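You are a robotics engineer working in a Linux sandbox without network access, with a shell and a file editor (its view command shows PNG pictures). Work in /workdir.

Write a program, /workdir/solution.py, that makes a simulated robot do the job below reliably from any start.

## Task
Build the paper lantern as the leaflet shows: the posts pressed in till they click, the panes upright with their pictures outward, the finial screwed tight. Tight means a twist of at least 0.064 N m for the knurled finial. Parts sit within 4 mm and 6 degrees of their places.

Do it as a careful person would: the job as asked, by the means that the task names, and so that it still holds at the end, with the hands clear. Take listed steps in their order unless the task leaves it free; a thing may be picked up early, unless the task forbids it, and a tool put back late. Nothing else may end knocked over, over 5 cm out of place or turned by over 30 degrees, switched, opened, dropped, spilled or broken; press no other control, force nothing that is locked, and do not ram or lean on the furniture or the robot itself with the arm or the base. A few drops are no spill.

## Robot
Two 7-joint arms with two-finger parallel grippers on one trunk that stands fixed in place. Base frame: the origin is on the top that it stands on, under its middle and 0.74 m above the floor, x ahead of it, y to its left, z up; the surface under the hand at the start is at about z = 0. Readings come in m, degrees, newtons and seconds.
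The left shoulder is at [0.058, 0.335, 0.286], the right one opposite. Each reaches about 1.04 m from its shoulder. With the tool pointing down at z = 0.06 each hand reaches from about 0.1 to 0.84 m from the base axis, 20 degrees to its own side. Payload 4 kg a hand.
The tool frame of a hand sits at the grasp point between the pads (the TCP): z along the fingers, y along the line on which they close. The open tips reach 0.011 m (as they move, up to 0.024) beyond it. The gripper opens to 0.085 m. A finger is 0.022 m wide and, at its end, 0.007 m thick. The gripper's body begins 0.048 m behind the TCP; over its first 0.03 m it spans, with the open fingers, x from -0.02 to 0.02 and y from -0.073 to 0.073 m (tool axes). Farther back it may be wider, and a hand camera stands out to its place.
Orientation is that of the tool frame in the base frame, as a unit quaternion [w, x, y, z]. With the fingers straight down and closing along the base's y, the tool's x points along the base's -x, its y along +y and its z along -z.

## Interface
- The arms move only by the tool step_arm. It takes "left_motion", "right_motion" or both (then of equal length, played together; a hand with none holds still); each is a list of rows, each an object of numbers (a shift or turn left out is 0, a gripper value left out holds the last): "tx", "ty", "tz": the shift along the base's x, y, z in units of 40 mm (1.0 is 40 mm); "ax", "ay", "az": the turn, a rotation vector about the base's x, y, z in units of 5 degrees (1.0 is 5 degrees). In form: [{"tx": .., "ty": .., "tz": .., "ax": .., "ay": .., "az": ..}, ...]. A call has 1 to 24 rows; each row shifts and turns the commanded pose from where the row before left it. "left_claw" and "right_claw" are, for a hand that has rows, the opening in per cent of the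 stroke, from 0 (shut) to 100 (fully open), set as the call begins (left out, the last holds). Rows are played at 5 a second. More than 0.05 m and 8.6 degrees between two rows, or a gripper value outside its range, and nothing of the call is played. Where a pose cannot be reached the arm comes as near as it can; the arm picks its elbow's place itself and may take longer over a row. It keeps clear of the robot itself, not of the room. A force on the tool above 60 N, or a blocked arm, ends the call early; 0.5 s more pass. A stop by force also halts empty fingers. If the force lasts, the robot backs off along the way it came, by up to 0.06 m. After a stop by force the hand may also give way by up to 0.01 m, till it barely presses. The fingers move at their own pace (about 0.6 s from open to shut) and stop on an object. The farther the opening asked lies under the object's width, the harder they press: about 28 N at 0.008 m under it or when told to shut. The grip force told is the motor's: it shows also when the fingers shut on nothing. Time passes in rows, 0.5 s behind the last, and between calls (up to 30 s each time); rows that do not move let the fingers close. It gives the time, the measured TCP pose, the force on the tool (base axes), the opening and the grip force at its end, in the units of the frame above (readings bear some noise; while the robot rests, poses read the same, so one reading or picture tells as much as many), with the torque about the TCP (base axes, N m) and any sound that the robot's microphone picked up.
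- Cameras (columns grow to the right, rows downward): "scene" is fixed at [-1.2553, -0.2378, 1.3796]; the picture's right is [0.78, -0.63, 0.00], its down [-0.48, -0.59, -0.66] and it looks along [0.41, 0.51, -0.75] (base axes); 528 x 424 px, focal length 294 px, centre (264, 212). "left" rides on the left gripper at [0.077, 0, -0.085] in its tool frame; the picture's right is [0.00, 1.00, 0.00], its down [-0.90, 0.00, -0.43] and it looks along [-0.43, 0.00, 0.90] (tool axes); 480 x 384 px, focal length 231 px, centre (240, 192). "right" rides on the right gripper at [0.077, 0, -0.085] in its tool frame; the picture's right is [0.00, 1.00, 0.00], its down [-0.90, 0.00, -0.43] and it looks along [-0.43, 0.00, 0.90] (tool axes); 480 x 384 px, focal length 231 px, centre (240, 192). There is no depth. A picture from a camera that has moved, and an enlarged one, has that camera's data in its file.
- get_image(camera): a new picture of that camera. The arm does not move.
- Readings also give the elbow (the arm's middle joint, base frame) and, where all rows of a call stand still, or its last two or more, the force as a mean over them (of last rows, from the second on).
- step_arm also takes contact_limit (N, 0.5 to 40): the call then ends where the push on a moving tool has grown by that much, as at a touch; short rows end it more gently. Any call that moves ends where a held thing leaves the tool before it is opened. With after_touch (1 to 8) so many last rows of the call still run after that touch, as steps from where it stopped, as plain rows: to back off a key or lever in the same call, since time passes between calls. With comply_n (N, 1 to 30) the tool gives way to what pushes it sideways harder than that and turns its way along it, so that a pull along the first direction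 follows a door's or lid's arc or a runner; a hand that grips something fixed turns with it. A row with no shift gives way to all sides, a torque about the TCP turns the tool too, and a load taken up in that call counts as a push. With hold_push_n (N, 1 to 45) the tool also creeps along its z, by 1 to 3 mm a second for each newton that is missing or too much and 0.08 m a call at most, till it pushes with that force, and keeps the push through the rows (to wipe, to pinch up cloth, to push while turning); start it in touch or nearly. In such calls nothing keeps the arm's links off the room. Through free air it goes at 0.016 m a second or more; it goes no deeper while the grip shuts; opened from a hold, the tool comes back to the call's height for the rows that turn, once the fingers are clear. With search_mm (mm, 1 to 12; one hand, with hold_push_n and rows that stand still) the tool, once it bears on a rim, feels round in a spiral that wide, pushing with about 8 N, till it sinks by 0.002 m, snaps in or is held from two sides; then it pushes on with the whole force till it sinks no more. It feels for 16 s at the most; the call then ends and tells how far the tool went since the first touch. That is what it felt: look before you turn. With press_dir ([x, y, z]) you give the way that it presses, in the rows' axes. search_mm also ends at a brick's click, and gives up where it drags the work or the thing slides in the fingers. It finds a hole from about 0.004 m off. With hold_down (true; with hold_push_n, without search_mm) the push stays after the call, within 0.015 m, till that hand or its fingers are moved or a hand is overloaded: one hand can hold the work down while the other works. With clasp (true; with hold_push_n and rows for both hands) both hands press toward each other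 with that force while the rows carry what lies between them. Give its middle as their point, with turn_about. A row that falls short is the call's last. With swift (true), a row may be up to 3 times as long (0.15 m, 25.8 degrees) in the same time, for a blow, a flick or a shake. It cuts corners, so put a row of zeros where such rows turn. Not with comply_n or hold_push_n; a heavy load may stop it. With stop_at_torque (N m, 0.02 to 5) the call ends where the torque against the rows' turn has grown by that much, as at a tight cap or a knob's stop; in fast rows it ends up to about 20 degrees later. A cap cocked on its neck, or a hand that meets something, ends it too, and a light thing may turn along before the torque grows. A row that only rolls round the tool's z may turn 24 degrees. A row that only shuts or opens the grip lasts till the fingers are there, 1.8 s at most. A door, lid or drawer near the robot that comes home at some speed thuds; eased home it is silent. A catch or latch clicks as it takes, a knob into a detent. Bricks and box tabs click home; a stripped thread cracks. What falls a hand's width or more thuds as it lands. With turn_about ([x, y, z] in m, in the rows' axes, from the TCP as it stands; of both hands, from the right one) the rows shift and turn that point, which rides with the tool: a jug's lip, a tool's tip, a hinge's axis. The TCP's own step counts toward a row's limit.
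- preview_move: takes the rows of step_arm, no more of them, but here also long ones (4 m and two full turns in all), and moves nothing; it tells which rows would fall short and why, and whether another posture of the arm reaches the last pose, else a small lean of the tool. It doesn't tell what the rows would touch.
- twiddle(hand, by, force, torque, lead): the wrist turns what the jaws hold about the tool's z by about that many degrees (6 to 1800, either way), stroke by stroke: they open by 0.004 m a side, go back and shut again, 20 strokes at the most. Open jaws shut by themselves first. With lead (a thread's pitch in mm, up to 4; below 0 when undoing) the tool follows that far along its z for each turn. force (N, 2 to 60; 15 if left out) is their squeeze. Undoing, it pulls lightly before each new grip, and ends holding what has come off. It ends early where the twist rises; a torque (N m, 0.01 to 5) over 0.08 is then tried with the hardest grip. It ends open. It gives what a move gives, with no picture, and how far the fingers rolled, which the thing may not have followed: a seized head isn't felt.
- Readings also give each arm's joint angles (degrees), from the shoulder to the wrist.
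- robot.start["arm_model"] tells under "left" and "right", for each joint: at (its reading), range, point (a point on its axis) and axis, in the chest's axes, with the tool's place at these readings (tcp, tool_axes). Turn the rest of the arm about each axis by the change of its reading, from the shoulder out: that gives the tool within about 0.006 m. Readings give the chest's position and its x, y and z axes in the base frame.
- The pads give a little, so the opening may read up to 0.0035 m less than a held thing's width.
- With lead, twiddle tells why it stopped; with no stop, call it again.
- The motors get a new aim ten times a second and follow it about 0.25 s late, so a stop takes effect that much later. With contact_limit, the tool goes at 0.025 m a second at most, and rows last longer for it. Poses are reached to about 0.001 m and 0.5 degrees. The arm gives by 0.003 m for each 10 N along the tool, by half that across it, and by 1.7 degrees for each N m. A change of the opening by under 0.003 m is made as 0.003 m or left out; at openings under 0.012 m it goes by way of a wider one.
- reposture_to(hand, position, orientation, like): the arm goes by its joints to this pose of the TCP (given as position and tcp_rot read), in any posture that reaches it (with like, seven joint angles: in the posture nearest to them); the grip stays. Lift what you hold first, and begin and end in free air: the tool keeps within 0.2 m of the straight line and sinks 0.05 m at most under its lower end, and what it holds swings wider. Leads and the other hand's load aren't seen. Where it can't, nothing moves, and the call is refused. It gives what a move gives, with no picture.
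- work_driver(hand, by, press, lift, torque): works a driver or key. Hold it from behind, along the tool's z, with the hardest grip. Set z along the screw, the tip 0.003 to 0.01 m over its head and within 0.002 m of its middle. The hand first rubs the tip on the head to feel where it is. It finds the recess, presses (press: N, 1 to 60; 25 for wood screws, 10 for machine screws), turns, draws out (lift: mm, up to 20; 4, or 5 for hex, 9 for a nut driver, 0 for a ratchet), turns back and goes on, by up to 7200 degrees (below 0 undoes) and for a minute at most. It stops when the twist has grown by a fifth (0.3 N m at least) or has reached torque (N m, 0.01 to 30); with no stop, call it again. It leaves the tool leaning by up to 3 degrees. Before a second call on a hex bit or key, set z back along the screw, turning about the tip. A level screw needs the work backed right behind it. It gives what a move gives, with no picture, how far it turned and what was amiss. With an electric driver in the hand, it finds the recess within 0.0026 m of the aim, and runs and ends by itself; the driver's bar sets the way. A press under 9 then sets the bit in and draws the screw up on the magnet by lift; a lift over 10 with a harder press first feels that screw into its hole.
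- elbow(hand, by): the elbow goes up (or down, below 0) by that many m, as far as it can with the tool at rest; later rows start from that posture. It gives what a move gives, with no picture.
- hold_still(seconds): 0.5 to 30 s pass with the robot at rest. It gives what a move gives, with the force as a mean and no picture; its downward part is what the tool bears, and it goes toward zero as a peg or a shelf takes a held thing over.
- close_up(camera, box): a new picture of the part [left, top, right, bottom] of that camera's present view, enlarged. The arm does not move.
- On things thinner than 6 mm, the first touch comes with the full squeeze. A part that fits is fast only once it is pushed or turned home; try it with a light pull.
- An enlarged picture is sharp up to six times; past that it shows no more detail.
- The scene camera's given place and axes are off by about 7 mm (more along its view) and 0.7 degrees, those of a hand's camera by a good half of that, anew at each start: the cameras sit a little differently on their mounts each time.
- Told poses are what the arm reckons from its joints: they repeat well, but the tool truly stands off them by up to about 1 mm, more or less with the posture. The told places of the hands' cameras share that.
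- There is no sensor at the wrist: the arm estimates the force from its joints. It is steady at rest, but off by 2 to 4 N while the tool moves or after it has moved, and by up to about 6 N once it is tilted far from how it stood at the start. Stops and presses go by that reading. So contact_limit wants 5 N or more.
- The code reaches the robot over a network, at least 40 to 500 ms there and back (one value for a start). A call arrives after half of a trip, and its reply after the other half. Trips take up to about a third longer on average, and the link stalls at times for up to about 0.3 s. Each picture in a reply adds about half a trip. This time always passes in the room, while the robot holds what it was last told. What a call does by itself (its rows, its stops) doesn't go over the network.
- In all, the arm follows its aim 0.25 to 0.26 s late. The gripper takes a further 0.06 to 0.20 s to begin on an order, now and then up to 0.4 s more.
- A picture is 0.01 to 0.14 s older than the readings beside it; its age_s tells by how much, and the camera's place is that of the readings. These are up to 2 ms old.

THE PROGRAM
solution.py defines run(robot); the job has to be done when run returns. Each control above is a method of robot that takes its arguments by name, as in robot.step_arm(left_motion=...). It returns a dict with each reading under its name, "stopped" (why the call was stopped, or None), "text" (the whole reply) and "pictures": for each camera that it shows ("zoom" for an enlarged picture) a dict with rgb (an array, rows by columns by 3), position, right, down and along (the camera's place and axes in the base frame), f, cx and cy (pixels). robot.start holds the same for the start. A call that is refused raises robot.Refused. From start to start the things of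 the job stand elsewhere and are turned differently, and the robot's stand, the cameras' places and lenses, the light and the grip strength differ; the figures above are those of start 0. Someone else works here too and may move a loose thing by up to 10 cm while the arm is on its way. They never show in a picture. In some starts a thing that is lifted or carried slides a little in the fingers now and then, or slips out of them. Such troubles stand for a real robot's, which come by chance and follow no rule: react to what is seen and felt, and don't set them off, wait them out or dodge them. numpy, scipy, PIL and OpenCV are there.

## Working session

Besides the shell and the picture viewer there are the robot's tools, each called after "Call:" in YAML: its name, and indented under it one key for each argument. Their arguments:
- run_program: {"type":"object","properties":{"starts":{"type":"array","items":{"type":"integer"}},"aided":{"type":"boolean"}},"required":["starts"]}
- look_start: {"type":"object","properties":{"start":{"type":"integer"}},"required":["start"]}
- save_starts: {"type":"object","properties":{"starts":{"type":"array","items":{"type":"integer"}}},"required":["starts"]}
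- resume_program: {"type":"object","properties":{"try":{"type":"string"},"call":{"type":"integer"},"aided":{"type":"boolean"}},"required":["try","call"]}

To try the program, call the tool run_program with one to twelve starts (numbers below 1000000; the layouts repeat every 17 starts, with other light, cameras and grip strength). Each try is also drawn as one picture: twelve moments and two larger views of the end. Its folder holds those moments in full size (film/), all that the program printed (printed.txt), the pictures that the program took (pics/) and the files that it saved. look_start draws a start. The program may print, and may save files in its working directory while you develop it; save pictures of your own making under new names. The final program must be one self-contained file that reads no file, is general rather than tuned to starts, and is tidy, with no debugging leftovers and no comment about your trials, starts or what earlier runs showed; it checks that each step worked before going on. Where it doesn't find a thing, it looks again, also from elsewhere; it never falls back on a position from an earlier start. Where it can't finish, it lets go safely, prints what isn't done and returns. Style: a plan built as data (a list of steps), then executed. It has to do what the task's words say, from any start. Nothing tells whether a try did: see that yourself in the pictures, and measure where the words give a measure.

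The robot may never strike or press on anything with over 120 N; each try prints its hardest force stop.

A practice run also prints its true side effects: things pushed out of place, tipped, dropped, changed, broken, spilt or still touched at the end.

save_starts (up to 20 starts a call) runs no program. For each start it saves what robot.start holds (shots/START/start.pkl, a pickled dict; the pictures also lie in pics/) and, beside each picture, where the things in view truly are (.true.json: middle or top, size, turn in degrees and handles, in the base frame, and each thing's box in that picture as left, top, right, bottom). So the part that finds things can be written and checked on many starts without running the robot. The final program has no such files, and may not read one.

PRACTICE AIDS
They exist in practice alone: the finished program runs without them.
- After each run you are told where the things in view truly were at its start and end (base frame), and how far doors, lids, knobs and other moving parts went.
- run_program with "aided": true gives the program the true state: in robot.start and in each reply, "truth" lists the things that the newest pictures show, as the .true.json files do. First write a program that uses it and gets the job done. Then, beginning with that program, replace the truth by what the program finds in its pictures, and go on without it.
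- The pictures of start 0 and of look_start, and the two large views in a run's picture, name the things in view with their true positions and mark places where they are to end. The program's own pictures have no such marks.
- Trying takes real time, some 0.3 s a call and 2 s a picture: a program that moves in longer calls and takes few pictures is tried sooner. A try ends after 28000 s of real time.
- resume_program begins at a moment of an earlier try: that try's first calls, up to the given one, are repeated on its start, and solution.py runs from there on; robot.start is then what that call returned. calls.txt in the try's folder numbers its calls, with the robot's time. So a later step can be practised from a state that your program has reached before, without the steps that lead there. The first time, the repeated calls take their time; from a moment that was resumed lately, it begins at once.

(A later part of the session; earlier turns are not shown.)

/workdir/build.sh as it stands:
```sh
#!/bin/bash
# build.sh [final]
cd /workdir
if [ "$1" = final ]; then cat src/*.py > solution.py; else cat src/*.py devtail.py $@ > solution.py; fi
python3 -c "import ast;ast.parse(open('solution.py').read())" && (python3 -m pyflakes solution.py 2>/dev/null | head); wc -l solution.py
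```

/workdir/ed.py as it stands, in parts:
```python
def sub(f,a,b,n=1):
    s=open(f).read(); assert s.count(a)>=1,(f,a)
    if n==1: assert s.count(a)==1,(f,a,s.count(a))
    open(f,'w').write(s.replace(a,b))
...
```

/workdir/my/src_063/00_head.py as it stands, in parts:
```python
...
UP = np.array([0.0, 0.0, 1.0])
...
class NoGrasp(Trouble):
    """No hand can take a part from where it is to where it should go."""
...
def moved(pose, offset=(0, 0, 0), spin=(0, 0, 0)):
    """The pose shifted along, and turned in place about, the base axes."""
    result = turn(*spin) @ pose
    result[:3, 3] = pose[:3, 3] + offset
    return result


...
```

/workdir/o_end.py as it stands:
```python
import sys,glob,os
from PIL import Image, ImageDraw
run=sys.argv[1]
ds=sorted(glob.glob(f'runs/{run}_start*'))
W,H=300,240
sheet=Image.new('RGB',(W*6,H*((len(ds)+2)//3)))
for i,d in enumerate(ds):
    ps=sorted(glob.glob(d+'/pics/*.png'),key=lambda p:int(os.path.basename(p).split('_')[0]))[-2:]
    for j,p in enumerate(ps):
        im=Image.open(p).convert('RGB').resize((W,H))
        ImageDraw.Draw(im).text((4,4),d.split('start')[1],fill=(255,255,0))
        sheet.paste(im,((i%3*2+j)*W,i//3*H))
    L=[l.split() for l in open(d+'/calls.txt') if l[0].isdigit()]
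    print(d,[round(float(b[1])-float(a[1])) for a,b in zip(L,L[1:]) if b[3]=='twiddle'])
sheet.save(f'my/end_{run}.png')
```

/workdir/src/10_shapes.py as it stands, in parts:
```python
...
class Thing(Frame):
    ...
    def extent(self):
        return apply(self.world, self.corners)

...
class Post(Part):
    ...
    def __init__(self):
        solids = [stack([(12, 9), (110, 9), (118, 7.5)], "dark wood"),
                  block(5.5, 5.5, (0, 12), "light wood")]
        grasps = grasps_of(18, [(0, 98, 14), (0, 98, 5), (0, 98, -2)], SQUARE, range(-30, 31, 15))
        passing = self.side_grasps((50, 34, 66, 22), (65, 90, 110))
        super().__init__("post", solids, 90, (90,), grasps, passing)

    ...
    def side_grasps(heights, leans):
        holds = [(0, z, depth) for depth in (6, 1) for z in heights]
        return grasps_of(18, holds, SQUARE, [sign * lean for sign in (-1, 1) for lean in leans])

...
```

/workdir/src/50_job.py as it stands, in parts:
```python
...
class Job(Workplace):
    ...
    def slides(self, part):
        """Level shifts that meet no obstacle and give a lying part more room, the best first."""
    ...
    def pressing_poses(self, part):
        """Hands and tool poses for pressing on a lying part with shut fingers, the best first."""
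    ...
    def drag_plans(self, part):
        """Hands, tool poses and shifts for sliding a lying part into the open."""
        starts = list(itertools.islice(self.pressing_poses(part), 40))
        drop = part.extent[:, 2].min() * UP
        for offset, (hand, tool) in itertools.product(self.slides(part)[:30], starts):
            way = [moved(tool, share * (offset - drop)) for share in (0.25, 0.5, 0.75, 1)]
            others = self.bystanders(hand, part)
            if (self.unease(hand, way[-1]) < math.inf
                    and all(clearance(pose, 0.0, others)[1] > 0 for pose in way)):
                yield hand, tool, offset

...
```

```bash
cd /workdir && cat src/40_scene.py
```

```text
# ---------------------------------------------------------------- the workplace

GOOD_FIT, CLEAR_FIT = 0.5, 0.7
VIEW_SPREAD = (0.4, 0.4, 0.4, 0.04, 0.04, 0.04)
LIFTS = np.array([0.0, 0.04, 0.08, 0.13, 0.19, 0.26, 0.34])


class Terrain:
    """The bare table, and heights to keep above: over clutter on it and over all beyond it."""

    CELL, CLUTTER, BEYOND = 0.01, 0.065, 0.3
    middle, radius = WORK_CENTRE, math.inf

    def __init__(self):
        ticks = np.arange(-0.95, 0.95, self.CELL)
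        self.grid = np.dstack(np.meshgrid(ticks, ticks, [0.0])) + WORK_CENTRE
        self.bare = np.zeros(self.grid.shape[:2], bool)
        self.clutter, self.beyond = self.bare.copy(), self.bare.copy()
        self.height = np.zeros(self.bare.shape)

    def spread(self, cells):
        """Each cell's distance from the nearest of some cells."""
        return cv2.distanceTransform(np.uint8(~cells), cv2.DIST_L2, 3).clip(0, 1e3) * self.CELL

    def chart(self, views, things):
        """Reads the bare table, its edge and the clutter on it from wide views."""
        sights = [evidence([view], [view.depth_map(things)], "table", self.grid) for view in views]
        table, seen = np.max(sights, axis=0)
        self.bare = table > 0.5
        roomy = np.uint8(self.spread(~self.bare) > 0.02)
        _, labels, stats, _ = cv2.connectedComponentsWithStats(roomy)
        large = np.isin(labels, 1 + np.flatnonzero(stats[1:, cv2.CC_STAT_AREA] > 100))
        outline = cv2.convexHull(cv2.findNonZero(np.uint8(self.spread(large) <= 0.03)))
        self.beyond = cv2.fillConvexPoly(np.zeros(large.shape, np.uint8), outline, 1) == 0
        self.clutter = (seen > 0) & ~self.bare & ~self.beyond
        self.discount(things)

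    def discount(self, things):
        """Takes known things out of the clutter, and with them whatever is too small to count."""
        for thing in things:
            self.clutter &= thing.distance(self.grid + 0.012 * UP) > 0.03
        self.clutter &= self.spread(self.spread(~self.clutter) > 0.03) < 0.05
        heaps = self.CLUTTER * np.clip(1.5 - self.spread(self.clutter) / 0.02, 0, 1)
        walls = np.minimum(6 * self.spread(~self.beyond), self.BEYOND)
        self.height = np.maximum(heaps, walls)

    def match(self, thing):
        """The pose in which a large thing covers most clutter; None where it covers little."""
        count = math.ceil(thing.radius / self.CELL) + 3
        patch = np.dstack(np.meshgrid(*[np.arange(-count, count + 1) * self.CELL] * 2, [1 * MM]))
        best = 0.6, None
        for yaw in range(0, int(thing.period), 3):
            outside = thing.solids[0].distance(apply(turn(z=-yaw), patch))
            inner, ring = np.float32(outside < 0), np.float32((outside > 0) & (outside < 0.03))
            kernel = inner / inner.sum() - 0.3 * ring / ring.sum()
            score = cv2.filter2D(np.float32(self.clutter), -1, kernel)
            peak = np.unravel_index(score.argmax(), score.shape)
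            if score[peak] > best[0]:
                best = score[peak], shift(*self.grid[peak]) @ turn(z=yaw)
        return best[1]

    def cells(self, points):
        index = np.rint((points - self.grid[0, 0]) / self.CELL).astype(int)
        index = index.clip(0, len(self.grid) - 1)
        return index[..., 1], index[..., 0]

    def distance(self, points):
        return points[:, 2] - self.height[self.cells(points)]

    def spare(self):
        """How far each cell is from anything but bare table."""
        return self.spread(~self.bare | (self.height > 0))


class Workplace:
    """What is known of the things on the table, and the ways to look at and get about them."""

    def __init__(self, robot):
        self.rig = Rig(robot)
        self.base, self.leaflet = make_base(), make_leaflet()
        self.post_rack, self.pane_rack = make_post_rack(), make_pane_rack()
        self.posts = [Post() for _ in SOCKETS]
        self.panes = {picture: Pane(picture, paint) for picture, paint in PANE_PAINTS.items()}
        self.tea_light, self.roof, self.finial = make_tea_light(), make_roof(), make_finial()
        self.parts = [*self.posts, self.tea_light, *self.panes.values(), self.roof, self.finial]
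        self.terrain = Terrain()

    def known(self, *but):
        """The things whose places are known, but for some and what they carry."""
        things = [self.base, self.leaflet, self.post_rack, self.pane_rack, *self.parts]
        return [t for t in things if t.pose is not None and t not in but and t.carrier not in but]

    def load(self, carrier):
        return [part for part in self.parts if part.pose is not None and part.carrier is carrier]

    # ------------------------------------------------------------ getting about

    def obstacles(self, hand):
        return self.known(hand) + self.rig.stand + self.rig.other(hand).body()

    def passable(self, hand, start, goals, opening):
        """Whether hand and load keep well off all things on the way through the goals."""
        things = self.known(hand) + [self.terrain]
        robot = self.rig.stand + self.rig.other(hand).body()
        ends = start, goals[-1]
        least_swing = min(0.14, *(hand.swing(pose) - MM for pose in ends))
        least_room = max(-4 * MM, min(0, *(clearance(p, opening, robot)[0] - MM for p in ends)))
        for pose in hand.course(start, goals):
            if (hand.swing(pose) < least_swing or clearance(pose, opening, things)[0] < 0.02
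                    or clearance(pose, opening, robot)[0] < least_room):
                return False
            if hand.held:
                dots = apply(pose @ hand.held.pose, hand.held.solids[0].dots(0.012))
                if room(dots, things).min() < 0.02 or room(dots, robot).min() < 0.005:
                    return False
        return True

    def way_to(self, hand, goal, opening, onward=()):
        """Poses that lead up, across and down to a goal, as low and straight as is safe."""
        start = hand.aim
        for via in hand.detours(start, goal):
            refusals = 0
            for z in min(start[2, 3], goal[2, 3]) + LIFTS:
                first, *across = [at_height(p, max(z, p[2, 3])) for p in [start, *via, goal]]
                up = [first] if z > start[2, 3] + MM else []
                down = [goal] if z > goal[2, 3] + MM else []
                way = up + across + down
                if refusals < 2 and self.passable(hand, first, across, max(hand.opening, opening)):
                    if hand.can_follow(way + list(onward)):
                        return way
                    refusals += 1
        return []

    def travel(self, hand, goal, opening=None, onward=()):
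        """Moves to a goal, if there is a safe way to it and the arm could go onward from there."""
        if hand.flipped and not hand.held:
            self.park(hand)
        way = self.way_to(hand, goal, opening or 0.0, onward)
        if not way and hand.twisted:
            self.park(hand)
            way = self.way_to(hand, goal, opening or 0.0, onward)
        if way:
            hand.sweep(way, opening)
        return bool(way) and (not onward or hand.can_follow(onward))

    def must_travel(self, hand, goal):
        if not self.travel(hand, goal):
            self.park(self.rig.other(hand))
            self.park(hand)
            if not self.travel(hand, goal):
                raise NoGrasp(f"there is no free way for the {hand.name} hand")

    def rise(self, hand, height, step=0.015):
        """Lifts a hand straight up; slantwise or turning where the arm cannot do that."""
        slants = [(0, 0), *itertools.product((10, 25, 50), range(0, 360, 45))]
        ways = [apply(turn(z=heading), [math.tan(math.radians(slant)), 0, 1])
                for slant, heading in slants]
        goals = [moved(hand.aim, height * way) for way in ways]
        if not hand.held:
            goals += [plumb(goals[0]) @ turn(z=roll) for roll in (0, 45, -45, 90, -90)]
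        hand.move(next((goal for goal in goals if hand.can_follow([goal])), goals[0]), step=step)

    def perch(self, hand, forward, sideways, lean=2.0):
        """A pose high over the table, with the camera looking toward the other arm."""
        return shift(forward, hand.side * sideways, 0.42) @ pointing_down(-90 * hand.side, lean)

    def park(self, hand):
        """Takes a hand out of the way, and its arm into an easy posture."""
        lantern = 0.0 if self.base.pose is None else hand.side * self.base.pose[1, 3]
        goal = self.perch(hand, 0.37, max(0.57, lantern + 0.47))
        if gap(hand.pose, goal)[0] > 0.02:
            way = self.way_to(hand, goal, 0.0)
            if way:
                hand.sweep(way)
            else:
                self.rise(hand, max(0.25 - hand.aim[2, 3], 0.0), 0.04)
                with contextlib.suppress(Trouble):
                    self.rise(hand, max(0.36 - hand.aim[2, 3], 0.0), 0.04)
                hand.untwist(goal)
        if hand.twisted:
            hand.untwist(goal)

    # ------------------------------------------------------------ looking

    def vantages(self, hand, points, distances, leans, ignored=()):
        """Poses from which a free hand sees the points, as (worth, heading, pose)."""
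        target = (points.min(0) + points.max(0)) / 2
        obstacles = self.obstacles(hand)
        found = []
        for heading, distance, lean in itertools.product(range(0, 360, 20), distances, leans):
            pose = hand.viewpoint(target, distance, heading, lean)
            strain = hand.strain(pose)
            if strain < 0.85 and clearance(pose, STROKE, obstacles + [self.terrain])[0] > 0.025:
                eye = apply(pose, hand.camera[:3, 3])
                entries = [t.entry(eye, points - eye) for t in obstacles if t not in ignored]
                seen = np.mean(np.min(entries, axis=0) > 0.98)
                found.append((seen - 0.3 * strain - 0.6 * distance / distances[0], heading, pose))
        return found

    def tour(self, hand, things, distances, leans, earlier=(), along=np.zeros(3)):
        """Views of some things, one for each distance, from new headings or along a line."""
        points = np.vstack([thing.extent for thing in things])
        self.park(self.rig.other(hand))
        views, headings = [], [azimuth(view.camera[:3, 2]) for view in earlier]
        for distance in distances:
            def worth(vantage):
                apart = min([abs(wrap(vantage[1] - h)) for h in headings] + [100])
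                facing = abs((vantage[2] @ hand.camera)[:3, 2] @ along)
                return vantage[0] + apart / 100 + 2 * facing - gap(hand.pose, vantage[2])[1] / 700

            ranges = distance * np.array([1, 1.35, 1.8])
            vantages = self.vantages(hand, points, ranges, leans, things)
            for _, heading, pose in sorted(vantages, key=worth, reverse=True)[:4]:
                if self.travel(hand, pose, STROKE):
                    views.append(hand.look(points, 1.2 + 0.03 / np.ptp(points, axis=0).max()))
                    headings.append(heading)
                    break
        return views

    def free_hands(self):
        return [hand for hand in self.rig.hands if not hand.held]

    def hands_by_distance(self, point):
        return sorted(self.rig.hands, key=lambda hand: np.linalg.norm(hand.pose[:3, 3] - point))

    def nearest_hand(self, point):
        """The free hand that works most easily over a point."""
        def unease(hand):
            return abs(np.linalg.norm((point - hand.shoulder)[:2]) - 0.36)
        return min(self.free_hands(), key=unease)

    def survey(self, forward=0.3):
        """Wide views of the whole work area from the free hands."""
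        views = []
        for hand in sorted(self.rig.hands, key=lambda hand: -hand.side * hand.pose[1, 3]):
            self.park(hand)
        for hand in self.free_hands():
            for sideways, lean in ((0.52, 2.0), (0.12, 12.0)):
                if self.travel(hand, self.perch(hand, forward, sideways, lean), STROKE):
                    views.append(hand.look())
            self.park(hand)
        return views

    def spot(self, thing, views, centre, radius, rests, ruled_out=()):
        """Puts a thing where its colours are best seen; tells whether they are seen at all."""
        others = self.known(thing) + list(ruled_out)
        pose, score = max((search(views, thing, rest, centre, radius, others) for rest in rests),
                          key=lambda found: found[1])
        if score > 0.08:
            thing.pose, thing.carrier, thing.askew = pose, None, False
        return score > 0.08

    def looseness(self, thing):
        """How far a thing at rest may be from where it is thought to be."""
        if thing.carrier is self.pane_rack:
            return 1.2, 1.5, 0.3, 0.3, 1.2, 1
        if thing.carrier is self.post_rack:
            return 1.5, 1.5, 0.3, 0.5, 0.5, 2.5
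        if thing.holder:
            return 4, 1, 4, 2, 4, 2
        if thing.askew:
            return 2.5, 2.5, 2.5, 3, 3, 3
        yaw = 0 if thing.round and thing.upright else min(12.0, 0.25 / thing.radius)
        return 4.5, 4.5, 0.3, 0, 0, yaw

    def refine(self, thing, views, spread, reach):
        """Fits a thing to the views; gives the share of its outline that is really there."""
        unknowns = [Unknown(thing, spread, shift(*apply(thing.pose, thing.centre)))]
        unknowns += [Unknown(view, VIEW_SPREAD) for view in views[1:]]
        return fit(views, [thing], unknowns, self.known(thing) + self.load(thing), reach)[thing]

    def open_ground(self, points):
        """Which points lie on the table, and not under the leaflet."""
        on_table = ~self.terrain.beyond[self.terrain.cells(points)]
        return on_table & (self.leaflet.distance(points + MM * UP) > 0)

    def track_down(self, part, views, centre, radius, ruled_out=()):
        """Gives a part the pose, in any attitude, that suits the views best; tells how well."""
        others = self.known(part) + list(ruled_out)
        stray = Stray(views, part, centre, radius, others, self.open_ground)

        def trial():
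            support = self.refine(part, views, self.looseness(part), 14 * MM)
            score = stray.score(part.pose)
            return support + score, support * (score > 0.08)

        poses = stray.poses(8)
        if not poses:
            return 0.0
        part.carrier, part.askew = None, True
        best_outcome([part, *views], poses, trial)
        return best_outcome([part, *views], slid(part.pose), trial)[1]

    def settle(self, part, views):
        """Gives a part the pose, at rest on the table, that suits best; tells how well."""
        centre = part.middle
        poses = [part.pose for rest in part.rests if self.spot(part, views, centre, 0.03, [rest])]
        if not poses:
            return 0.0
        return best_outcome([part, *views], poses,
                            lambda: self.refine(part, views, self.looseness(part), 14 * MM))

    def inspect(self, thing):
        """Looks closely where a thing seems to be; gives the views if it is there."""
        centre, distance = thing.middle, 0.19 + 1.2 * thing.radius
        hand = self.nearest_hand(centre)
        views = self.tour(hand, [thing, *self.load(thing)], (distance,) * 2, (-12, 5))
        if not views:
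            return []
        if thing not in self.parts:
            support = self.refine(thing, views, self.looseness(thing), 14 * MM)
        else:
            support = 0.0 if thing.passing else self.settle(thing, views)
            if support < CLEAR_FIT:
                resting = support, thing.pose, False
                views += self.tour(hand, [thing], (distance,), (-25, -12), views)
                support = self.track_down(thing, views, centre, thing.radius + 0.04)
                fallen = support - 0.05, thing.pose, True
                support, thing.pose, thing.askew = max(resting, fallen, key=lambda found: found[0])
        if support <= GOOD_FIT:
            return []
        self.terrain.discount([thing])
        if thing.round:
            # Its x axis is made to point down, as in its resting poses.
            thing.pose = thing.pose @ turn(z=azimuth(-thing.pose[2, :3]))
        if isinstance(thing, Pane):
            thing.doubtful = True
            self.read_picture(thing, views)
        return views

    def catch_up(self, views, sought):
        """Notes where large things have been moved to, lest they be taken for the thing sought."""
        for thing in (self.roof, self.post_rack, self.pane_rack):
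            if views and thing in self.known(sought) and thing.carrier is None and not thing.askew:
                others = self.known(thing)
                pose, score = search(views, thing, thing.rests[0], thing.middle, 0.12, others)
                offset = (pose - thing.pose)[:3, 3]
                if score > 0.2 and np.linalg.norm(offset) > 0.015:
                    thing.pose = moved(thing.pose, offset)

    def sightings(self, sought):
        """Views to search in, with the range: first around the last known place, then all over."""
        def around(point, views):
            area = fixed("area", [block(150, 150, (0, 40))], shift(*point[:2]))
            return views + self.tour(self.nearest_hand(point), [area], (0.4, 0.4), (0, 12), views)

        views, last = [], sought.last_seen if sought.pose is None else sought.middle
        for _ in range(2) if last is not None else ():
            views = around(last, views)
            yield views, last, 0.22
        views = self.survey()
        self.catch_up(views, sought)
        yield views, WORK_CENTRE, WORK_RADIUS
        likeliest = 0.0 if last is None else last[1]
        for aside in sorted((-0.45, -0.15, 0.15, 0.45), key=lambda y: abs(y - likeliest)):
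            point = WORK_CENTRE + [0, aside, 0]
            yield around(point, []), point, 0.26

    def locate(self, thing):
        """Finds a thing that is not where it was thought to be; gives close views of it."""
        believed = thing.pose
        for views, centre, radius in self.sightings(thing):
            ruled_out = []

            def sighted():
                if thing in self.parts and radius < WORK_RADIUS:
                    return self.track_down(thing, views, centre, radius, ruled_out) > 0.4
                return self.spot(thing, views, centre, radius, thing.rests, ruled_out)

            while len(ruled_out) < 2 and views and sighted():
                close = self.inspect(thing)
                if close:
                    return close
                ruled_out.append(fixed("mistake", thing.solids, thing.pose))
            thing.pose = believed
        raise Trouble(f"the {thing.name} is nowhere to be seen")

    def take_stock(self):
        """Finds all things roughly, in wide views."""
        views = self.survey()
        self.terrain.chart(views, [])
        self.leaflet.pose = self.terrain.match(self.leaflet)
        if self.leaflet.pose is None:
            raise Trouble("the leaflet is not to be seen")
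        fit(views, [self.leaflet], [Unknown(self.leaflet, (6, 12, 0, 0, 0, 2))], (), 0.03, 4 * MM)

        def sighted(thing, attitudes=1):
            return self.spot(thing, views, WORK_CENTRE, WORK_RADIUS, thing.rests[:attitudes])

        sighted(self.base)
        sighted(self.roof)
        for parts, rack, slots in reversed(self.racks()):
            if sighted(rack):
                for part, slot in zip(parts, slots):
                    part.pose, part.carrier = slot, rack
        sighted(self.tea_light)
        sighted(self.finial, attitudes=2)
        self.terrain.chart(views, self.known())

    def free_spots(self, part):
        """Points on the bare table, well away from all things: a few in easy reach of each arm."""
        spare, least = self.terrain.spare(), max(part.radius, 0.035)
        points, spare = self.terrain.grid[spare > least], spare[spare > least]
        for thing in self.known(part) + self.rig.stand:
            margin = 0.03 if thing is self.base else 0.0
            spare = np.minimum(spare, thing.distance(points + 0.012 * UP) - margin)
        spots = []
        for hand in self.rig.hands:
            ahead, aside, _ = (points - hand.shoulder).T
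            price = (((np.hypot(ahead, aside) - 0.4) / 0.15) ** 2 + np.arctan2(aside, ahead) ** 4
                     + np.linalg.norm(points - self.base.middle, axis=1) / 0.4
                     - np.minimum(spare, 0.09) / 0.03)
            price[spare < least] = math.inf
            for _ in range(4):
                for spot in spots:
                    price[np.linalg.norm(points - spot, axis=1) < 0.07] = math.inf
                if price.min(initial=math.inf) < 2:
                    spots.append(points[price.argmin()])
        return spots

    def racks(self):
        return [(self.posts, self.post_rack, POST_SLOTS),
                (list(self.panes.values()), self.pane_rack, PANE_SLOTS)]

    def base_in(self, view, rough):
        """The base's pose as one view alone shows it; None where it shows it badly."""
        base, others = self.base, self.known(self.base)
        base.pose, _ = search([view], base, np.eye(4), rough[:3, 3], 0.03, others)
        fit([view], [base], [Unknown(base, (5, 5, 5, 0, 0, 3))], others, 16 * MM)
        mark = base.marks[0].dots(4 * MM) * [1, 0.8, 1]
        mark[:, 0] = 0.5 * (mark[:, 0] + mark[:, 0].mean())
        poses = [base.pose @ turn(z=angle) for angle in SQUARE]
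        whiteness = [coverage(view, apply(pose, mark), "white", ())[0] for pose in poses]
        base.pose = poses[int(np.argmax(whiteness))]
        support = fit([view], [base], [Unknown(base, (2, 2, 2, 0.3, 0.3, 1))], others)[base]
        found, base.pose = base.pose, rough
        return found if max(whiteness) > 0.3 and support > 0.6 else None

    def calibrate(self, name):
        """Learns how a hand's camera sits on its mount, from views of the base all round."""
        hand, base = next(hand for hand in self.rig.hands if hand.name == name), self.base
        hand.lens.pose = np.eye(4)
        if base.pose is None:
            self.locate(base)
        views = self.tour(hand, [base], (0.24, 0.34, 0.24, 0.3), (0, 12))
        found = [(view, self.base_in(view, base.pose)) for view in views]
        found = [(view, pose) for view, pose in found if pose is not None]
        if len(found) < 3 or not self.reconcile(hand, *zip(*found)):
            hand.lens.pose = np.eye(4)
            self.locate(base)
            raise Trouble("the views of the base do not agree")

    def reconcile(self, hand, views, poses):
        """Fits the base and the camera's seat to all views at once; tells whether they agree."""
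        base, lens = self.base, hand.lens
        terms = [np.hstack([np.eye(3, 2), -view.camera[:3, :3]]) for view in views]
        terms = np.vstack(terms + [0.1 * np.eye(5)[2:]])
        places = np.concatenate([pose[:3, 3] for pose in poses] + [np.zeros(3)])
        solution = np.linalg.lstsq(terms, places, rcond=None)[0]
        base.pose = shift(*solution[:2]) @ turn(z=azimuth(poses[0][:3, 0]))
        lens.pose = shift(*solution[2:])
        wobbles = [Unknown(view, VIEW_SPREAD, roam=4) for view in views]
        unknowns = [Unknown(base, (3, 3, 0, 0, 0, 1), roam=0),
                    Unknown(lens, (2, 2, 3, 0.5, 0.5, 0.5), roam=0), *wobbles]
        support = fit(views, [base], unknowns, self.known(base), 8 * MM, 1.2 * MM)[base]
        return support > 0.65 and all(gap(w.frame.pose, w.start)[0] < 2 * MM for w in wobbles)

    def read_rack(self, parts, rack, slots):
        """Finds which of the parts stands in which slot of their rack, and which way round."""
        views = (rack.pose is not None and self.inspect(rack)) or self.locate(rack)
        flat = rack is self.pane_rack
        dummies = [fixed("slot", parts[0].solids, rack.pose @ slot) for slot in slots]
        if flat:
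            hand = self.nearest_hand(rack.middle)
            views += self.tour(hand, dummies, (0.36,), (-25, -10), along=rack.pose[:3, 0])
        free = list(dummies)
        lost = [part for part in parts if part.pose is None]
        for part in self.load(rack) + lost:
            shares = [face_shares(dummy, part.paint, views, dummies) for dummy in free]
            shares = [np.average(share, weights=np.abs(weight) + 1e-6) for share, weight in shares]
            if max(shares, default=0.0) > 0.2:
                slot = free.pop(int(np.argmax(shares)))
                part.pose, part.carrier = inverse(rack.pose) @ slot.pose, rack
            elif part.carrier is rack:
                part.forget()
        standing = self.load(rack)
        spread = (0.6, 1.5, 0.3, 0.3, 3, 0.7) if flat else (0.7, 0.7, 0.3, 0.7, 0.7, 2)
        unknowns = [Unknown(part, spread) for part in standing]
        support = fit(views, standing, unknowns, self.known(), 8 * MM)
        for pane in standing if flat else ():
            self.read_picture(pane, views)
            pane.doubtful = False
        for part in standing:
            if part in lost and part.last_seen is not None and support[part] < GOOD_FIT:
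                part.pose = part.carrier = None

    def strip(self, pane, pose, height, paint, views):
        """The share of a paint in a level strip on the picture side of a pane at some pose."""
        grid = itertools.product([-1.2], range(-28, 29, 7), range(height - 3, height + 4, 3))
        points = apply(pose, np.array(list(grid)) * MM)
        facing = [view for view in views if unit(pane.middle - view.eye) @ pose[:3, 0] > 0.3]
        sights = [coverage(view, points, paint, self.known(pane)) for view in facing]
        return np.mean([share for share, visible in sights if visible > 0.5] or [0.0])

    def read_picture(self, pane, views):
        """Turns a pane's pose so that its picture and the snow under it are where they show."""
        def snow(pose):
            white, coloured = (self.strip(pane, pose, 7, p, views) for p in ("paper", pane.paint))
            return white - coloured

        figure, weight = face_shares(pane, None, views, self.known())
        plain_back = (1 - np.minimum(figure / 0.14, 2)) @ weight / (np.abs(weight).sum() + 0.05)
        snows = np.array([snow(pane.world @ symmetry) for symmetry in pane.symmetries])
        scores = snows + [plain_back * flip[0, 0] + 0.1 * flip[2, 2] for flip in pane.symmetries]
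        scores[0] += 0.25
        pane.pose = pane.pose @ pane.symmetries[np.argmax(scores)]
        pane.doubtful = pane.doubtful and snows[np.argmax(scores)] < 0.3

    def shows_top(self, pane, views):
        """Whether a pane's colour is seen to end at its top, from either side."""
        def ends(pose):
            under, over = (self.strip(pane, pose, z, pane.paint, views) for z in (96, 111))
            return under - over > 0.3

        return ends(pane.world) or ends(pane.world @ turn(z=180))
```

```bash
cd /workdir && cat my/x_drop.py; echo ------; cat my/x_fish.py; echo ------; cat mk_resume.py; echo -----; cat o_1053.py; echo ----; cat o_mcp.py; cat ed.py; cat chk.py | head -60
```

```text
# ---- practice harness: opens the claw in mid carry, to exercise the recovery code
_rng=[None]; _todo=[None]
_lu=Job.line_up
def _line_up(self,hand,place,entry):
    if _rng[0] is None:
        _rng[0]=np.random.default_rng(int(self.rig.robot.start['pictures']['scene']['rgb'].sum())+_SEED)
        r=_rng[0]; panes=list(self.panes.values())
        _todo[0]=[self.posts[i] for i in r.permutation(4)[:_DROPS.get('post',0)]]+[panes[i] for i in r.permutation(4)[:_DROPS.get('pane',0)]]
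        _todo[0]+=[p for p in(self.tea_light,self.roof,self.finial) if r.random()<_DROPS.get(p.name,0)]
    if hand.held in _todo[0]:
        _todo[0].remove(hand.held); hand.drop_at=_rng[0].random()
    return _lu(self,hand,place,entry)
Job.line_up=_line_up
_pl=Hand.play
def _play(self,rows,opening=None,**o):
    share=getattr(self,'drop_at',None)
    if share is None or not self.held: return _pl(self,rows,opening,**o)
    self.drop_at=None; n=int(share*len(rows))
    if n: _pl(self,rows[:n])
    _p('   DROP',self.held.name,_ps(self.held.world),'share %.2f'%share)
    self.rig.call('step_arm',**{self.name+'_motion':(rows[n:n+1]+[STILL]*2),self.name+'_claw':min(100,100*(self.held.grasp.width+.014)/STROKE)})
    return _pl(self,[STILL]*4,0.0)
Hand.play=_play
------

# ---- practice harness: drops small parts into tight spots
_R=[None]
def _spoil(job,part,grasps,where,tilt):
    if _R[0] is None: _R[0]=np.random.default_rng(int(job.rig.robot.start['pictures']['scene']['rgb'].sum()))
    r=_R[0]
    if part.holder: job.put_away(part.holder)
    job.take(part,grasps,lambda:[raised(part.world,.15)])
    hand=part.holder
    for _ in range(60):
        P=job.base.world@where(r)@turn(z=r.uniform(0,360))@turn(y=tilt*r.uniform(.5,1))
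        tool=P@inverse(part.pose)
        if job.unease(hand,tool)<math.inf and P[0,3]<.47 and job.travel(hand,tool): break
    _p('   DROP',part.name,_ps(part.world))
    hand.held=None; hand.set_opening(part.grasp.width+.02); hand.play([STILL]*8); part.forget(); hand.resync()
    job.rise(hand,.05)
def _tea(job): _spoil(job,job.tea_light,job.tea_light.grasps,lambda r:shift(*r.uniform(-.018,.018,2),.175),20)
def _fin(job): _spoil(job,job.finial,job.finial.grasps,lambda r:turn(z=90*r.integers(4))@shift(r.uniform(.085,.11),r.uniform(-.05,.05),.17),60)
_P=PLAN[:9]
for _k in range(3): _P+=[('spoil tea',_tea),PLAN[9]]
for _k in range(4): _P+=[('spoil finial',_fin),PLAN[4]]
_PLAN+=[('spoil tea',),('spoil finial',)]
PLAN=_P
------
# mk_resume.py N_SEATED X Y [steps] : harness that takes stock anew, with N posts seated and the next one lost near X,Y
import pickle,sys
st=pickle.load(open('runs/060_start1042/state_06.pkl','rb'))
n,x,y=int(sys.argv[1]),float(sys.argv[2]),float(sys.argv[3]); steps=int(sys.argv[4]) if len(sys.argv)>4 else 1
open('my/x_resume.py','w').write('''

def run(robot):
    pics={h:robot.get_image(camera=h)['pictures'][h] for h in('left','right')}
    class R:
        Refused=robot.Refused
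        start={**robot.start,'arm_model':%r,'pictures':pics}
        def __getattr__(s,k): return getattr(robot,k)
    job=Job(_Proxy(R())); _J[0]=job; n=%d
    try:
        job.recover()
        for step in PLAN[:3]: carry_out(job,*step)
        for i in range(n): job.posts[i].pose,job.posts[i].carrier=SOCKETS[i],job.base
        post=job.posts[n]; post.pose,post.carrier=shift(%r,%r,.1),None; post.forget()
        for step in PLAN[3:4]+PLAN[5+n:5+n+%d]:
            if not carry_out(job,*step): print('failed',step[0]); break
    finally: _p('END',_t()); _pk.dump(_TR,open('truth.pkl','wb'))
ATTEMPTS=3
'''%(st['start']['arm_model'],n,x,y,steps))
-----
from o_mcp import *
job,T=job_for(16); f=job.posts[3]
for j in range(3): job.posts[j].pose,job.posts[j].carrier=SOCKETS[j],job.base
job.roof.pose=shift(.338,-.204,0)@turn(z=-111)
f.carrier=None; f.pose=shift(.1887,-.3892,.031)@turn(z=121.3)@turn(y=90)
print(f.middle,job.post_rack.pose[:3,3])
for hand in job.rig.hands:
    rows=[]
    for z in(22,50,82,108):
      for h in (0,90,180,270):
        for lean in(-135,-110,-90,-65,-45,45,65,90,110,135):
            g=grasps_of(18,[(0,z,6)],[h],[lean])[0]; P=g.on(f)
            if angle_between(P[:3,2],-UP)>60: continue
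            u=job.unease(hand,P); r,b,ro,_=hand.posture(P)
            cl={t.name:round(clearance(P,.04,[t])[0]*1000) for t in job.bystanders(hand,f) if hasattr(t,'name') and clearance(P,.04,[t])[0]<0}
            if u<9 or (hand.name=='right' and z==22): print(hand.name,z,h,lean,'un %.1f str %.2f/%.2f reach %.2f bend %.0f roll %.0f swing %.2f'%(u,hand.strain(P),hand.strain(raised(P,.1)),r,b,ro,hand.swing(P)),cl,'price %.1f'%job.taking_price(hand,f,g))
----
import sys; sys.argv,args=sys.argv[:1],sys.argv[1:]
from o_feas import *
import time,os,collections
from multiprocessing import Pool
def setup(i):
    rng=np.random.default_rng(i); job,T=job_for(i%17); n=int(rng.integers(4))
    if job.post_rack.pose is None: return
    for j in range(n): job.posts[j].pose,job.posts[j].carrier=SOCKETS[j],job.base
    order=rng.permutation(4)
    for j in range(n,4): job.posts[j].pose=POST_SLOTS[order[j]]
    f=job.posts[n]; a=f.middle; b=(job.base.pose@SOCKETS[n])[:3,3]; f.carrier=None; f.pose=None
    others=job.known()+job.rig.stand
    dots=np.vstack([s.dots(5*MM) for s in f.solids])-f.centre
    def floor(pts):
        sky=np.array([*pts[:,:2].mean(0),100.]); d=np.min([np.minimum(t.entry(sky,pts*[1,1,0]-sky),1) for t in others],axis=0); return 100*(1-d)
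    for _ in range(200):
        u=np.clip(rng.uniform(-.3,1.3),0,1); yaw=rng.uniform(0,360)
        c=(a+u*(b-a))*[1,1,0]+apply(turn(z=yaw),[rng.uniform(.02,.065),0,0])+rng.normal(0,.012,3)*[1,1,0]
        best=None
        for pitch in range(-24,25,2):
            R=turn(z=yaw)@turn(y=90+pitch); pts=apply(R,dots)+c; z=(floor(pts)-pts[:,2]).max()
            if best is None or z<best[0]-1e-4: best=z,R
        if best[0]<.04:
            f.pose=shift(*c+best[0]*UP)@best[1]@shift(*-f.centre); return job,f,n
def ok(job,f,grasps,places=None): return next(job.grasp_plans(f,grasps,places or [raised(f.world,.1)]),None) is not None
def nopost(job,n):
    for p in job.posts[n+1:]: p.pose=None
    return job
def one(i):
    r=setup(i)
    if not r: return
    job,f,n=r; places=[job.base.pose@SOCKETS[n]@turn(z=a) for a in SQUARE]
    near=min(job.known(f)+job.rig.stand,key=lambda o:o.distance(f.extent).min())
    info='%d:L%d n%d %s %.0f z%.0f t%.0f'%(i,i%17,n,near.name,near.distance(f.extent).min()*1000,f.middle[2]*1000,angle_between(f.world[:3,2],UP))
    t0=time.time()
    if ok(job,f,f.grasps,places): k='direct'
    elif ok(job,f,f.passing): k='passing'
    elif n<3 and near is not job.base and job.post_rack.distance(f.extent).min()<job.base.distance(f.extent).min() and ok(nopost(job,n),f,f.passing): k='swap'
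    elif ok(job,f,f.rough_grasps()): k='rough'
    else: k='drag' if next(job.drag_plans(f),None) else 'none'
    return k,info,time.time()-t0
if __name__=='__main__':
    with Pool(2) as p: R=[r for r in p.map(one,range(int(args[0])),1) if r]
    print(collections.Counter(r[0] for r in R),'max cpu %.1f'%max(r[2] for r in R))
    for k in('drag','none'): print(k,[r[1] for r in R if r[0]==k])
def sub(f,a,b,n=1):
    s=open(f).read(); assert s.count(a)>=1,(f,a)
    if n==1: assert s.count(a)==1,(f,a,s.count(a))
    open(f,'w').write(s.replace(a,b))
H,S,V,A,W,J=['src/%s.py'%n for n in('00_head','10_shapes','20_sight','30_hand','40_scene','50_job')]
# chk.py RUN : judge the tries of a run from their logged truth
import sys,glob,pickle,numpy as np,re,os
def wrap(a,p=360): return (a+p/2)%p-p/2
for d in sorted(glob.glob('runs/%s_start*'%sys.argv[1])):
    L=open(d+'/log.txt').read(); T=pickle.load(open(d+'/truth.pkl','rb'))
    last=lambda n:T[n][max(T[n])] if n in T else None
    b=last('lantern base'); out=[]
    if b:
        b=b[0]; c=np.array(b['centre']); yaw=b['yaw']
        R=np.array([[np.cos(np.radians(yaw+90)),-np.sin(np.radians(yaw+90)),0],[np.sin(np.radians(yaw+90)),np.cos(np.radians(yaw+90)),0],[0,0,1]])
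        for n,p,y in(('star pane',(-.045,0,.078),0),('tree pane',(0,-.045,.078),90),('house pane',(.045,0,.078),180),('moon pane',(0,.045,.078),-90),('battery tea light',(0,0,.039),None),('lantern roof',(0,0,.153),None),('knurled finial',(0,0,.188),None)):
            t=last(n)[0]; e=np.linalg.norm(np.array(t['centre'])-c*[1,1,0]-R@p)
            if e>.003 or t.get('tilt',0)>4 or (y is not None and abs(wrap(t['yaw']-yaw-y))>4): out.append('%s e%.0f y%s t%s'%(n,e*1000,t['yaw'],t.get('tilt')))
    tr=[l.split(None,2)[2][:60] for l in L.split('\n') if 'TROUBLE' in l and 'no hand can take' not in l]
    print(os.path.basename(d),'L%d'%(int(d.split('start')[1])%17),re.findall(r'END (\S+)',L),'OK' if not out else out,tr[:6])
```

```bash
cd /workdir && cat > my/e_67.py <<'EOF'
from ed import *
sub(S,"passing = self.side_grasps((50, 34, 66, 22), (65, 90, 110))","passing = self.side_grasps((50, 34, 66, 22), (65, 90, 110, 135))")
sub(S,"holds = [(0, z, depth) for depth in (6, 1) for z in heights]","holds = [(0, z, depth) for depth in (6, 1, -2) for z in heights]")
sub(J,'''        """Hands, tool poses and shifts for sliding a lying part into the open."""
        starts = list(itertools.islice(self.pressing_poses(part), 40))
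        drop = part.extent[:, 2].min() * UP
        for offset, (hand, tool) in itertools.product(self.slides(part)[:30], starts):
            way = [moved(tool, share * (offset - drop)) for share in (0.25, 0.5, 0.75, 1)]
''','''        """Hands, tool poses and shifts for sliding a lying part into the open."""
        if part.extent[:, 2].min() > 0.012:
            raise NoGrasp(f"the {part.name} would drag along what it lies on")
        starts = list(itertools.islice(self.pressing_poses(part), 40))
        for offset, (hand, tool) in itertools.product(self.slides(part)[:30], starts):
            way = [moved(tool, share * offset) for share in (0.25, 0.5, 0.75, 1)]
''')
EOF
PYTHONPATH=. python3 my/e_67.py && ./build.sh && cat o_feas.py | head -40 && sed -i "s/else: k='drag' if next(job.drag_plans(f),None) else 'none'/else: k='drag' if f.extent[:,2].min()<.012 and next(job.drag_plans(f),None) else 'none'/" o_mcp.py && time python3 o_mcp.py 680
```

```text
2902 solution.py
# offline: which parts have a grasp plan in which layout
import glob,pickle,sys,numpy as np,json
exec(''.join(open(f).read() for f in sorted(glob.glob('src/*.py'))))
def truth(s):
    T={}
    def add(t):
        k=(t['name'],)
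        for u in T.get(t['name'],[]):
            if np.linalg.norm(np.subtract(u['centre'],t['centre']))<.01: return
        T.setdefault(t['name'],[]).append(t)
    for d in glob.glob('shots/*'):
        if int(d.split('/')[1])%17==s:
            for f in glob.glob(d+'/pics/*.true.json'):
                for t in json.load(open(f))['things']: add(t)
    for f in glob.glob('runs/*_start*/truth.pkl'):
        if int(f.split('start')[1].split('/')[0])%17==s:
            for name,h in pickle.load(open(f,'rb')).items():
                if h and min(h)<30 and (name not in T or 'post'in name):
                    for n in h:
                        if n<30:
                            for t in h[n]: add(t)
    return T
class Fake:
    class Refused(Exception): pass
    def __init__(s,start): s.start=start
def job_for(s):
    job=Job(Fake(pickle.load(open('shots/%d/start.pkl'%s,'rb')))); T=truth(s)
    def P(t,off=0): return shift(*t['centre'][:2])@turn(z=t['yaw']+off)
    job.base.pose=P(T['lantern base'][0],90)
    job.leaflet.pose=P(min(T['leaflet'],key=lambda t:abs(t['centre'][1])),90)
    for name,thing,off in(('pane rack',job.pane_rack,90),('post rack',job.post_rack,0),('lantern roof',job.roof,0),('battery tea light',job.tea_light,0)):
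        if name in T: thing.pose=P(T[name][0],off)
    for parts,rack,slots in job.racks():
        if rack.pose is None:
            ts=[t for k in T for t in T[k] if (k.endswith(' pane') if rack is job.pane_rack else k=='grooved post')]
            if len(ts)==4: rack.pose=shift(*np.mean([t['centre'][:2] for t in ts],0))@turn(z=ts[0]['yaw']+(90 if rack is job.pane_rack else 0))
            else: print('no',rack.name); continue
        for p,sl in zip(parts,slots): p.pose,p.carrier=sl,rack
    return job,T
if __name__=='__main__':
Counter({'passing': 622, 'swap': 25, 'direct': 17, 'rough': 12, 'drag': 4}) max cpu 3.2
drag ['16:L16 n2 post rack 4 z23 t104', '349:L9 n3 roof 17 z9 t90', '548:L4 n1 base 7 z9 t90', '628:L16 n0 post rack 13 z28 t110']
none []
real	3m23.813s
user	6m41.223s
sys	0m2.298s
```

```bash
cd /workdir && python3 o_1053.py 2>&1 | tail -30; python3 o_end.py 063; cat devtail.py | head -120
```

```text
[ 0.15804837 -0.33878693  0.031     ] [ 0.2   -0.349  0.   ]
left 22 0 -45 un 2.1 str 0.85/0.84 reach 0.51 bend 24 roll -136 swing 0.51 {'post rack': -3, 'column': -40} price inf
left 22 180 45 un 2.0 str 0.85/0.84 reach 0.51 bend 24 roll 44 swing 0.51 {'post rack': -3, 'column': -40} price inf
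left 50 0 -45 un 2.0 str 0.81/0.82 reach 0.48 bend 26 roll -143 swing 0.48 {'post rack': -3, 'column': -40} price inf
left 50 180 45 un 1.9 str 0.81/0.82 reach 0.48 bend 26 roll 37 swing 0.48 {'post rack': -3, 'column': -40} price inf
left 82 0 -45 un 2.0 str 0.77/0.77 reach 0.46 bend 28 roll -149 swing 0.46 {'column': -39} price inf
left 82 180 45 un 1.9 str 0.77/0.77 reach 0.46 bend 28 roll 31 swing 0.46 {'column': -39} price inf
left 108 0 -65 un 1.2 str 0.65/0.11 reach 0.51 bend 22 roll -63 swing 0.51 {'column': -39} price inf
left 108 0 -45 un 1.9 str 0.72/0.74 reach 0.44 bend 31 roll -154 swing 0.43 {'column': -27} price inf
left 108 180 45 un 1.8 str 0.72/0.74 reach 0.44 bend 31 roll 26 swing 0.43 {'column': -27} price inf
left 108 180 65 un 1.3 str 0.65/0.29 reach 0.51 bend 22 roll 117 swing 0.51 {'column': -39} price inf
right 22 0 -135 un 1.3 str 0.00/0.00 reach 0.33 bend 50 roll -2 swing 0.33 {'post rack': -3} price inf
right 22 0 -110 un inf str 1.48/0.82 reach 0.23 bend 22 roll -2 swing 0.22 {} price inf
right 22 0 -90 un inf str 2.81/1.72 reach 0.14 bend 10 roll 142 swing 0.12 {} price 0.2
right 22 0 -65 un inf str 3.50/2.40 reach 0.10 bend 52 roll 74 swing 0.09 {'post rack': -1, 'column': -21} price inf
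right 22 0 -45 un inf str 2.54/2.28 reach 0.16 bend 20 roll 112 swing 0.16 {'post rack': -3, 'column': -40} price inf
right 22 180 45 un inf str 2.54/2.28 reach 0.16 bend 20 roll -68 swing 0.16 {'post rack': -3, 'column': -40} price inf
right 22 180 65 un inf str 3.50/2.40 reach 0.10 bend 52 roll -106 swing 0.09 {'post rack': -1, 'column': -21} price inf
right 22 180 90 un inf str 2.81/1.72 reach 0.14 bend 10 roll -38 swing 0.12 {'column': -14} price inf
right 22 180 110 un inf str 1.48/0.94 reach 0.23 bend 22 roll 178 swing 0.22 {} price inf
right 22 180 135 un inf str 1.15/1.08 reach 0.33 bend 50 roll 178 swing 0.33 {'post rack': -3} price inf
right 50 0 -135 un 2.3 str 0.19/0.06 reach 0.31 bend 46 roll -0 swing 0.31 {'post rack': -3} price inf
runs/063_start1048 [24, 33, 33, 32, 32, 33, 20, 12]
runs/063_start1049 [23, 31, 31, 31, 31, 39, 12]
runs/063_start1050 [24, 31, 31, 31, 32, 39, 12]
runs/063_start1051 [32, 24, 32, 32, 32, 40, 11]
runs/063_start1052 []
runs/063_start1053 []
runs/063_start1054 [23, 31, 31, 31, 31, 39, 11]
runs/063_start1055 [23, 31, 31, 31, 31, 39, 12]
runs/063_start1056 [24, 32, 33, 33, 32, 33, 11, 18]
runs/063_start1057 [23, 31, 31, 31, 31, 39, 12]
runs/063_start1058 [24, 32, 32, 32, 32, 23, 24, 11]
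runs/063_start1059 [32, 24, 32, 32, 32, 40, 11]


# ================= development logging (not part of the final program)
import pickle as _pk, os as _os, time as _time, traceback as _tb
_LOG=open('log.txt','w'); _J=[None]; _N=[0]; _TR={}
def _p(*a): print(*a,file=_LOG,flush=True)
def _ps(T): return '(%.1f %.1f %.1f|y%.1f t%.1f)'%(*(T[:3,3]*1000),azimuth(T[:3,0]),angle_between(T[:3,2],UP))
def _t(): return 't%.0f'%_J[0].rig.reply['time'] if _J[0] else ''
class _Proxy:
    def __init__(s,r): s._r=r; s.start=r.start; s.Refused=r.Refused; s.n=0
    def __getattr__(s,k):
        f=getattr(s._r,k)
        def g(**a):
            s.n+=1
            r=f(**a)
            for t in r.get('truth') or []: _TR.setdefault(t['name'],{})[s.n]=_TR.get(t['name'],{}).get(s.n,[])+[t]
            if k=='preview_move':
                if 'fall short' in r['text']: _p('      #%d preview:'%s.n,r['text'].replace('\n',' ').replace(' (1 is at the shoulder)','').replace('hand would fall short','')[:110])
            elif k not in('get_image','close_up'):
                h='left' if 'left_motion' in a or a.get('hand')=='left' else 'right'
                extra=' | '.join(l for l in r['text'].split('\n') if not l.startswith(('left','right','chest','truth','time')))
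                opt={k_:(round(v,1) if isinstance(v,float) else v) for k_,v in a.items() if 'motion' not in k_ and k_!='press_dir'}
                _p('      #%d t%.1f %s %s n%d %s P%s F%s w%.1f/%.0f J%s %s'%(s.n,r['time'],k[:4],h[0],len(a.get(h+'_motion',[])),opt or '',np.round(np.array(r[h+'_position'])*1000,1).tolist(),r[h+'_wrist_force'],r[h+'_grip_width']*1000,r[h+'_grasp_force'],','.join('%.0f'%v for v in r[h+'_joint angles']),extra[:420]))
            return r
        return g
def _draw(view,things,others):
    im=view.rgb[...,::-1].astype(np.uint8).copy()
    for t in things:
        o=Outline(view,t,[u for u in dict.fromkeys([*things,*others]) if u is not t],3*MM)
        if o.count:
            for p,w in zip(o.pixels,o.match(.4*MM)[1]):
                x,y=np.rint(p).astype(int); im[y:y+2,x:x+2]=(0,255,0) if w>.2 else (255,0,255)
    return cv2.rotate(im,cv2.ROTATE_180)
def _plain(f): return None if f is None else f.world
_fit=fit
def fit(views,things,unknowns,others=(),reach=6*MM,slack=.8*MM):
    _N[0]+=1; t0=_time.process_time()
    _os.makedirs('fits',exist_ok=True)
    sup=_fit(views,things,unknowns,others,reach,slack)
    _p('   fit%03d %s'%(_N[0],_t()),' '.join('%s %.2f %s'%(t.name,sup[t],_ps(t.world) if i==0 else '') for i,t in enumerate(things)),'|',' '.join('%s%s'%(getattr(u.frame,'name',type(u.frame).__name__)[:5],(u.value*u.spread).round(1).tolist()) for u in unknowns if u.spread.max()>.45).replace(', ',',').replace('-0.0','0').replace('0.0','0'),'cpu%.1f'%(_time.process_time()-t0))
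    try: cv2.imwrite('fits/%03d.jpg'%_N[0],np.hstack([_draw(v,things,others) for v in views[:4]]),[1,92])
    except Exception as e: _p('draw failed',e)
    return sup
_ms=Job.measure
def _measure(self,hand,views):
    global fit
    keep=fit; rec=[]
    def quiet(*a,**k):
        r=_fit(*a,**k); rec.append('%.2f'%r.get(hand.held,0)); return r
    fit=quiet
    try: r=_ms(self,hand,views)
    finally: fit=keep
    _N[0]+=1; part=hand.held; marks=self.anchor()[1]; o,sp=difference(inverse(part.grasp.pose),part.pose)
    _p('   meas%03d %s'%(_N[0],_t()),part.name,'%.2f'%r,_ps(part.world),'/'.join(rec),'inhand',(o*1000).round(1).tolist(),sp.round(1).tolist(),'base',_ps(self.base.pose),'views',len(views))
    cv2.imwrite('fits/%03d.jpg'%_N[0],np.hstack([_draw(v,[part,*marks],self.known()) for v in views[:4]]),[1,92])
    return r
Job.measure=_measure
_td=Workplace.track_down
def _track(self,part,views,centre,radius,*a):
    global fit
    keep=fit; fit=_fit; t0=_time.process_time()
    try: r=_td(self,part,views,centre,radius,*a)
    finally: fit=keep
    _N[0]+=1; ok=part.pose is not None
    _p('   track%03d %s'%(_N[0],_t()),part.name,'%.2f'%r,ok and _ps(part.world),ok and (part.middle*1000).round(),'r%.2f views %d call %d cpu%.1f'%(radius,len(views),self.rig.robot.n,_time.process_time()-t0),'true',[(t['centre'],t.get('tilt')) for k,h in _TR.items() if part.name.split()[-1] in k and part.name.split()[0] in k and 'rack' not in k and h for t in h[max(h)] if t.get('tilt',0)>5])
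    cv2.imwrite('fits/%03d.jpg'%_N[0],np.hstack([_draw(v,[part]*ok,self.known()) for v in views[:4]]),[1,92])
    return r
Workplace.track_down=_track
def _noted(name):
    f=getattr(Job,name)
    def g(self,x,*a):
        _p('  >',name,getattr(x,'name',''),_t()); r=f(self,x,*a)
        if name=='read_picture': _p('   snow doubtful',x.doubtful,_ps(x.world))
        return r
    setattr(Job,name,g)
for _n in('drag_clear','hand_round','present','regroove','stand_aside','lay_aside','fish_out','leave_for_last','put_away','read_picture'): _noted(_n)
_search=search
def search(views,thing,rest,centre,radius,others):
    r=_search(views,thing,rest,centre,radius,others); _p('   search',thing.name,_ps(r[0]),'%.2f'%r[1]); return r
_carry=carry_out
def carry_out(job,name,action,*a):
    _J[0]=job; _p('STEP',name,_t(),'call',job.rig.robot.n)
    st={}
    for i,t in enumerate([job.base,job.leaflet,job.post_rack,job.pane_rack,*job.parts]):
        st[i]=(t.pose,None if t.carrier is None else t.carrier.name)
    _pk.dump(dict(things=st,hands=[(h.lens.pose,h.table_tint,h.mount) for h in job.rig.hands],start={k:v for k,v in job.rig.robot.start.items() if k=='arm_model'},call=job.rig.robot.n),open('state_%02d.pkl'%([s[0] for s in _PLAN]+['letting go']).index(name),'wb'))
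    return _carry(job,name,action,*a)
_PLAN=list(PLAN)
_cg=Job.grasp_plans
def _choose(self,part,grasps,places):
    t0=_time.process_time()
    for r in _cg(self,part,grasps,places):
        g=r[1].pose
        _p('   grasp',part.name,r[0].name,'pick',_ps(part.world@g),'strain %.2f'%r[0].strain(part.world@g),'place',_ps(r[2]@g),'strain %.2f'%r[0].strain(r[2]@g),'cpu%.1f'%(_time.process_time()-t0)); yield r
Job.grasp_plans=_choose
_hi=Hand.home_in
def _home(self,goal,point,tol):
    m0=apply(goal,point)-apply(self.pose,point); _hi(self,goal,point,tol)
    _p('   home_in',(m0*1000).round(1),'->',((apply(goal,point)-apply(self.pose,point))*1000).round(1),'ang %.2f'%gap(goal,self.pose)[1])
Hand.home_in=_home
_ch=Terrain.chart
def _chart(self,views,things):
    _ch(self,views,things)
    im=np.dstack([self.bare*160,self.clutter*200+self.bare*90,np.minimum(self.height*800,255)]).astype(np.uint8)
    for t in things+_J[0].rig.stand: im[t.distance(self.grid+.012*UP)<0]=255
    cv2.imwrite('terrain.png',cv2.resize(im.transpose(1,0,2)[::-1,::-1],None,fx=2,fy=2,interpolation=0))
Terrain.chart=_chart
_ti=Trouble.__init__
def _tinit(self,*a): Exception.__init__(self,*a); _p('   TROUBLE',_t(),*a)
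Trouble.__init__=_tinit
_run=run
def run(robot):
    try: _run(_Proxy(robot))
    finally:
        _p('END',_t()); _pk.dump(_TR,open('truth.pkl','wb'))
```

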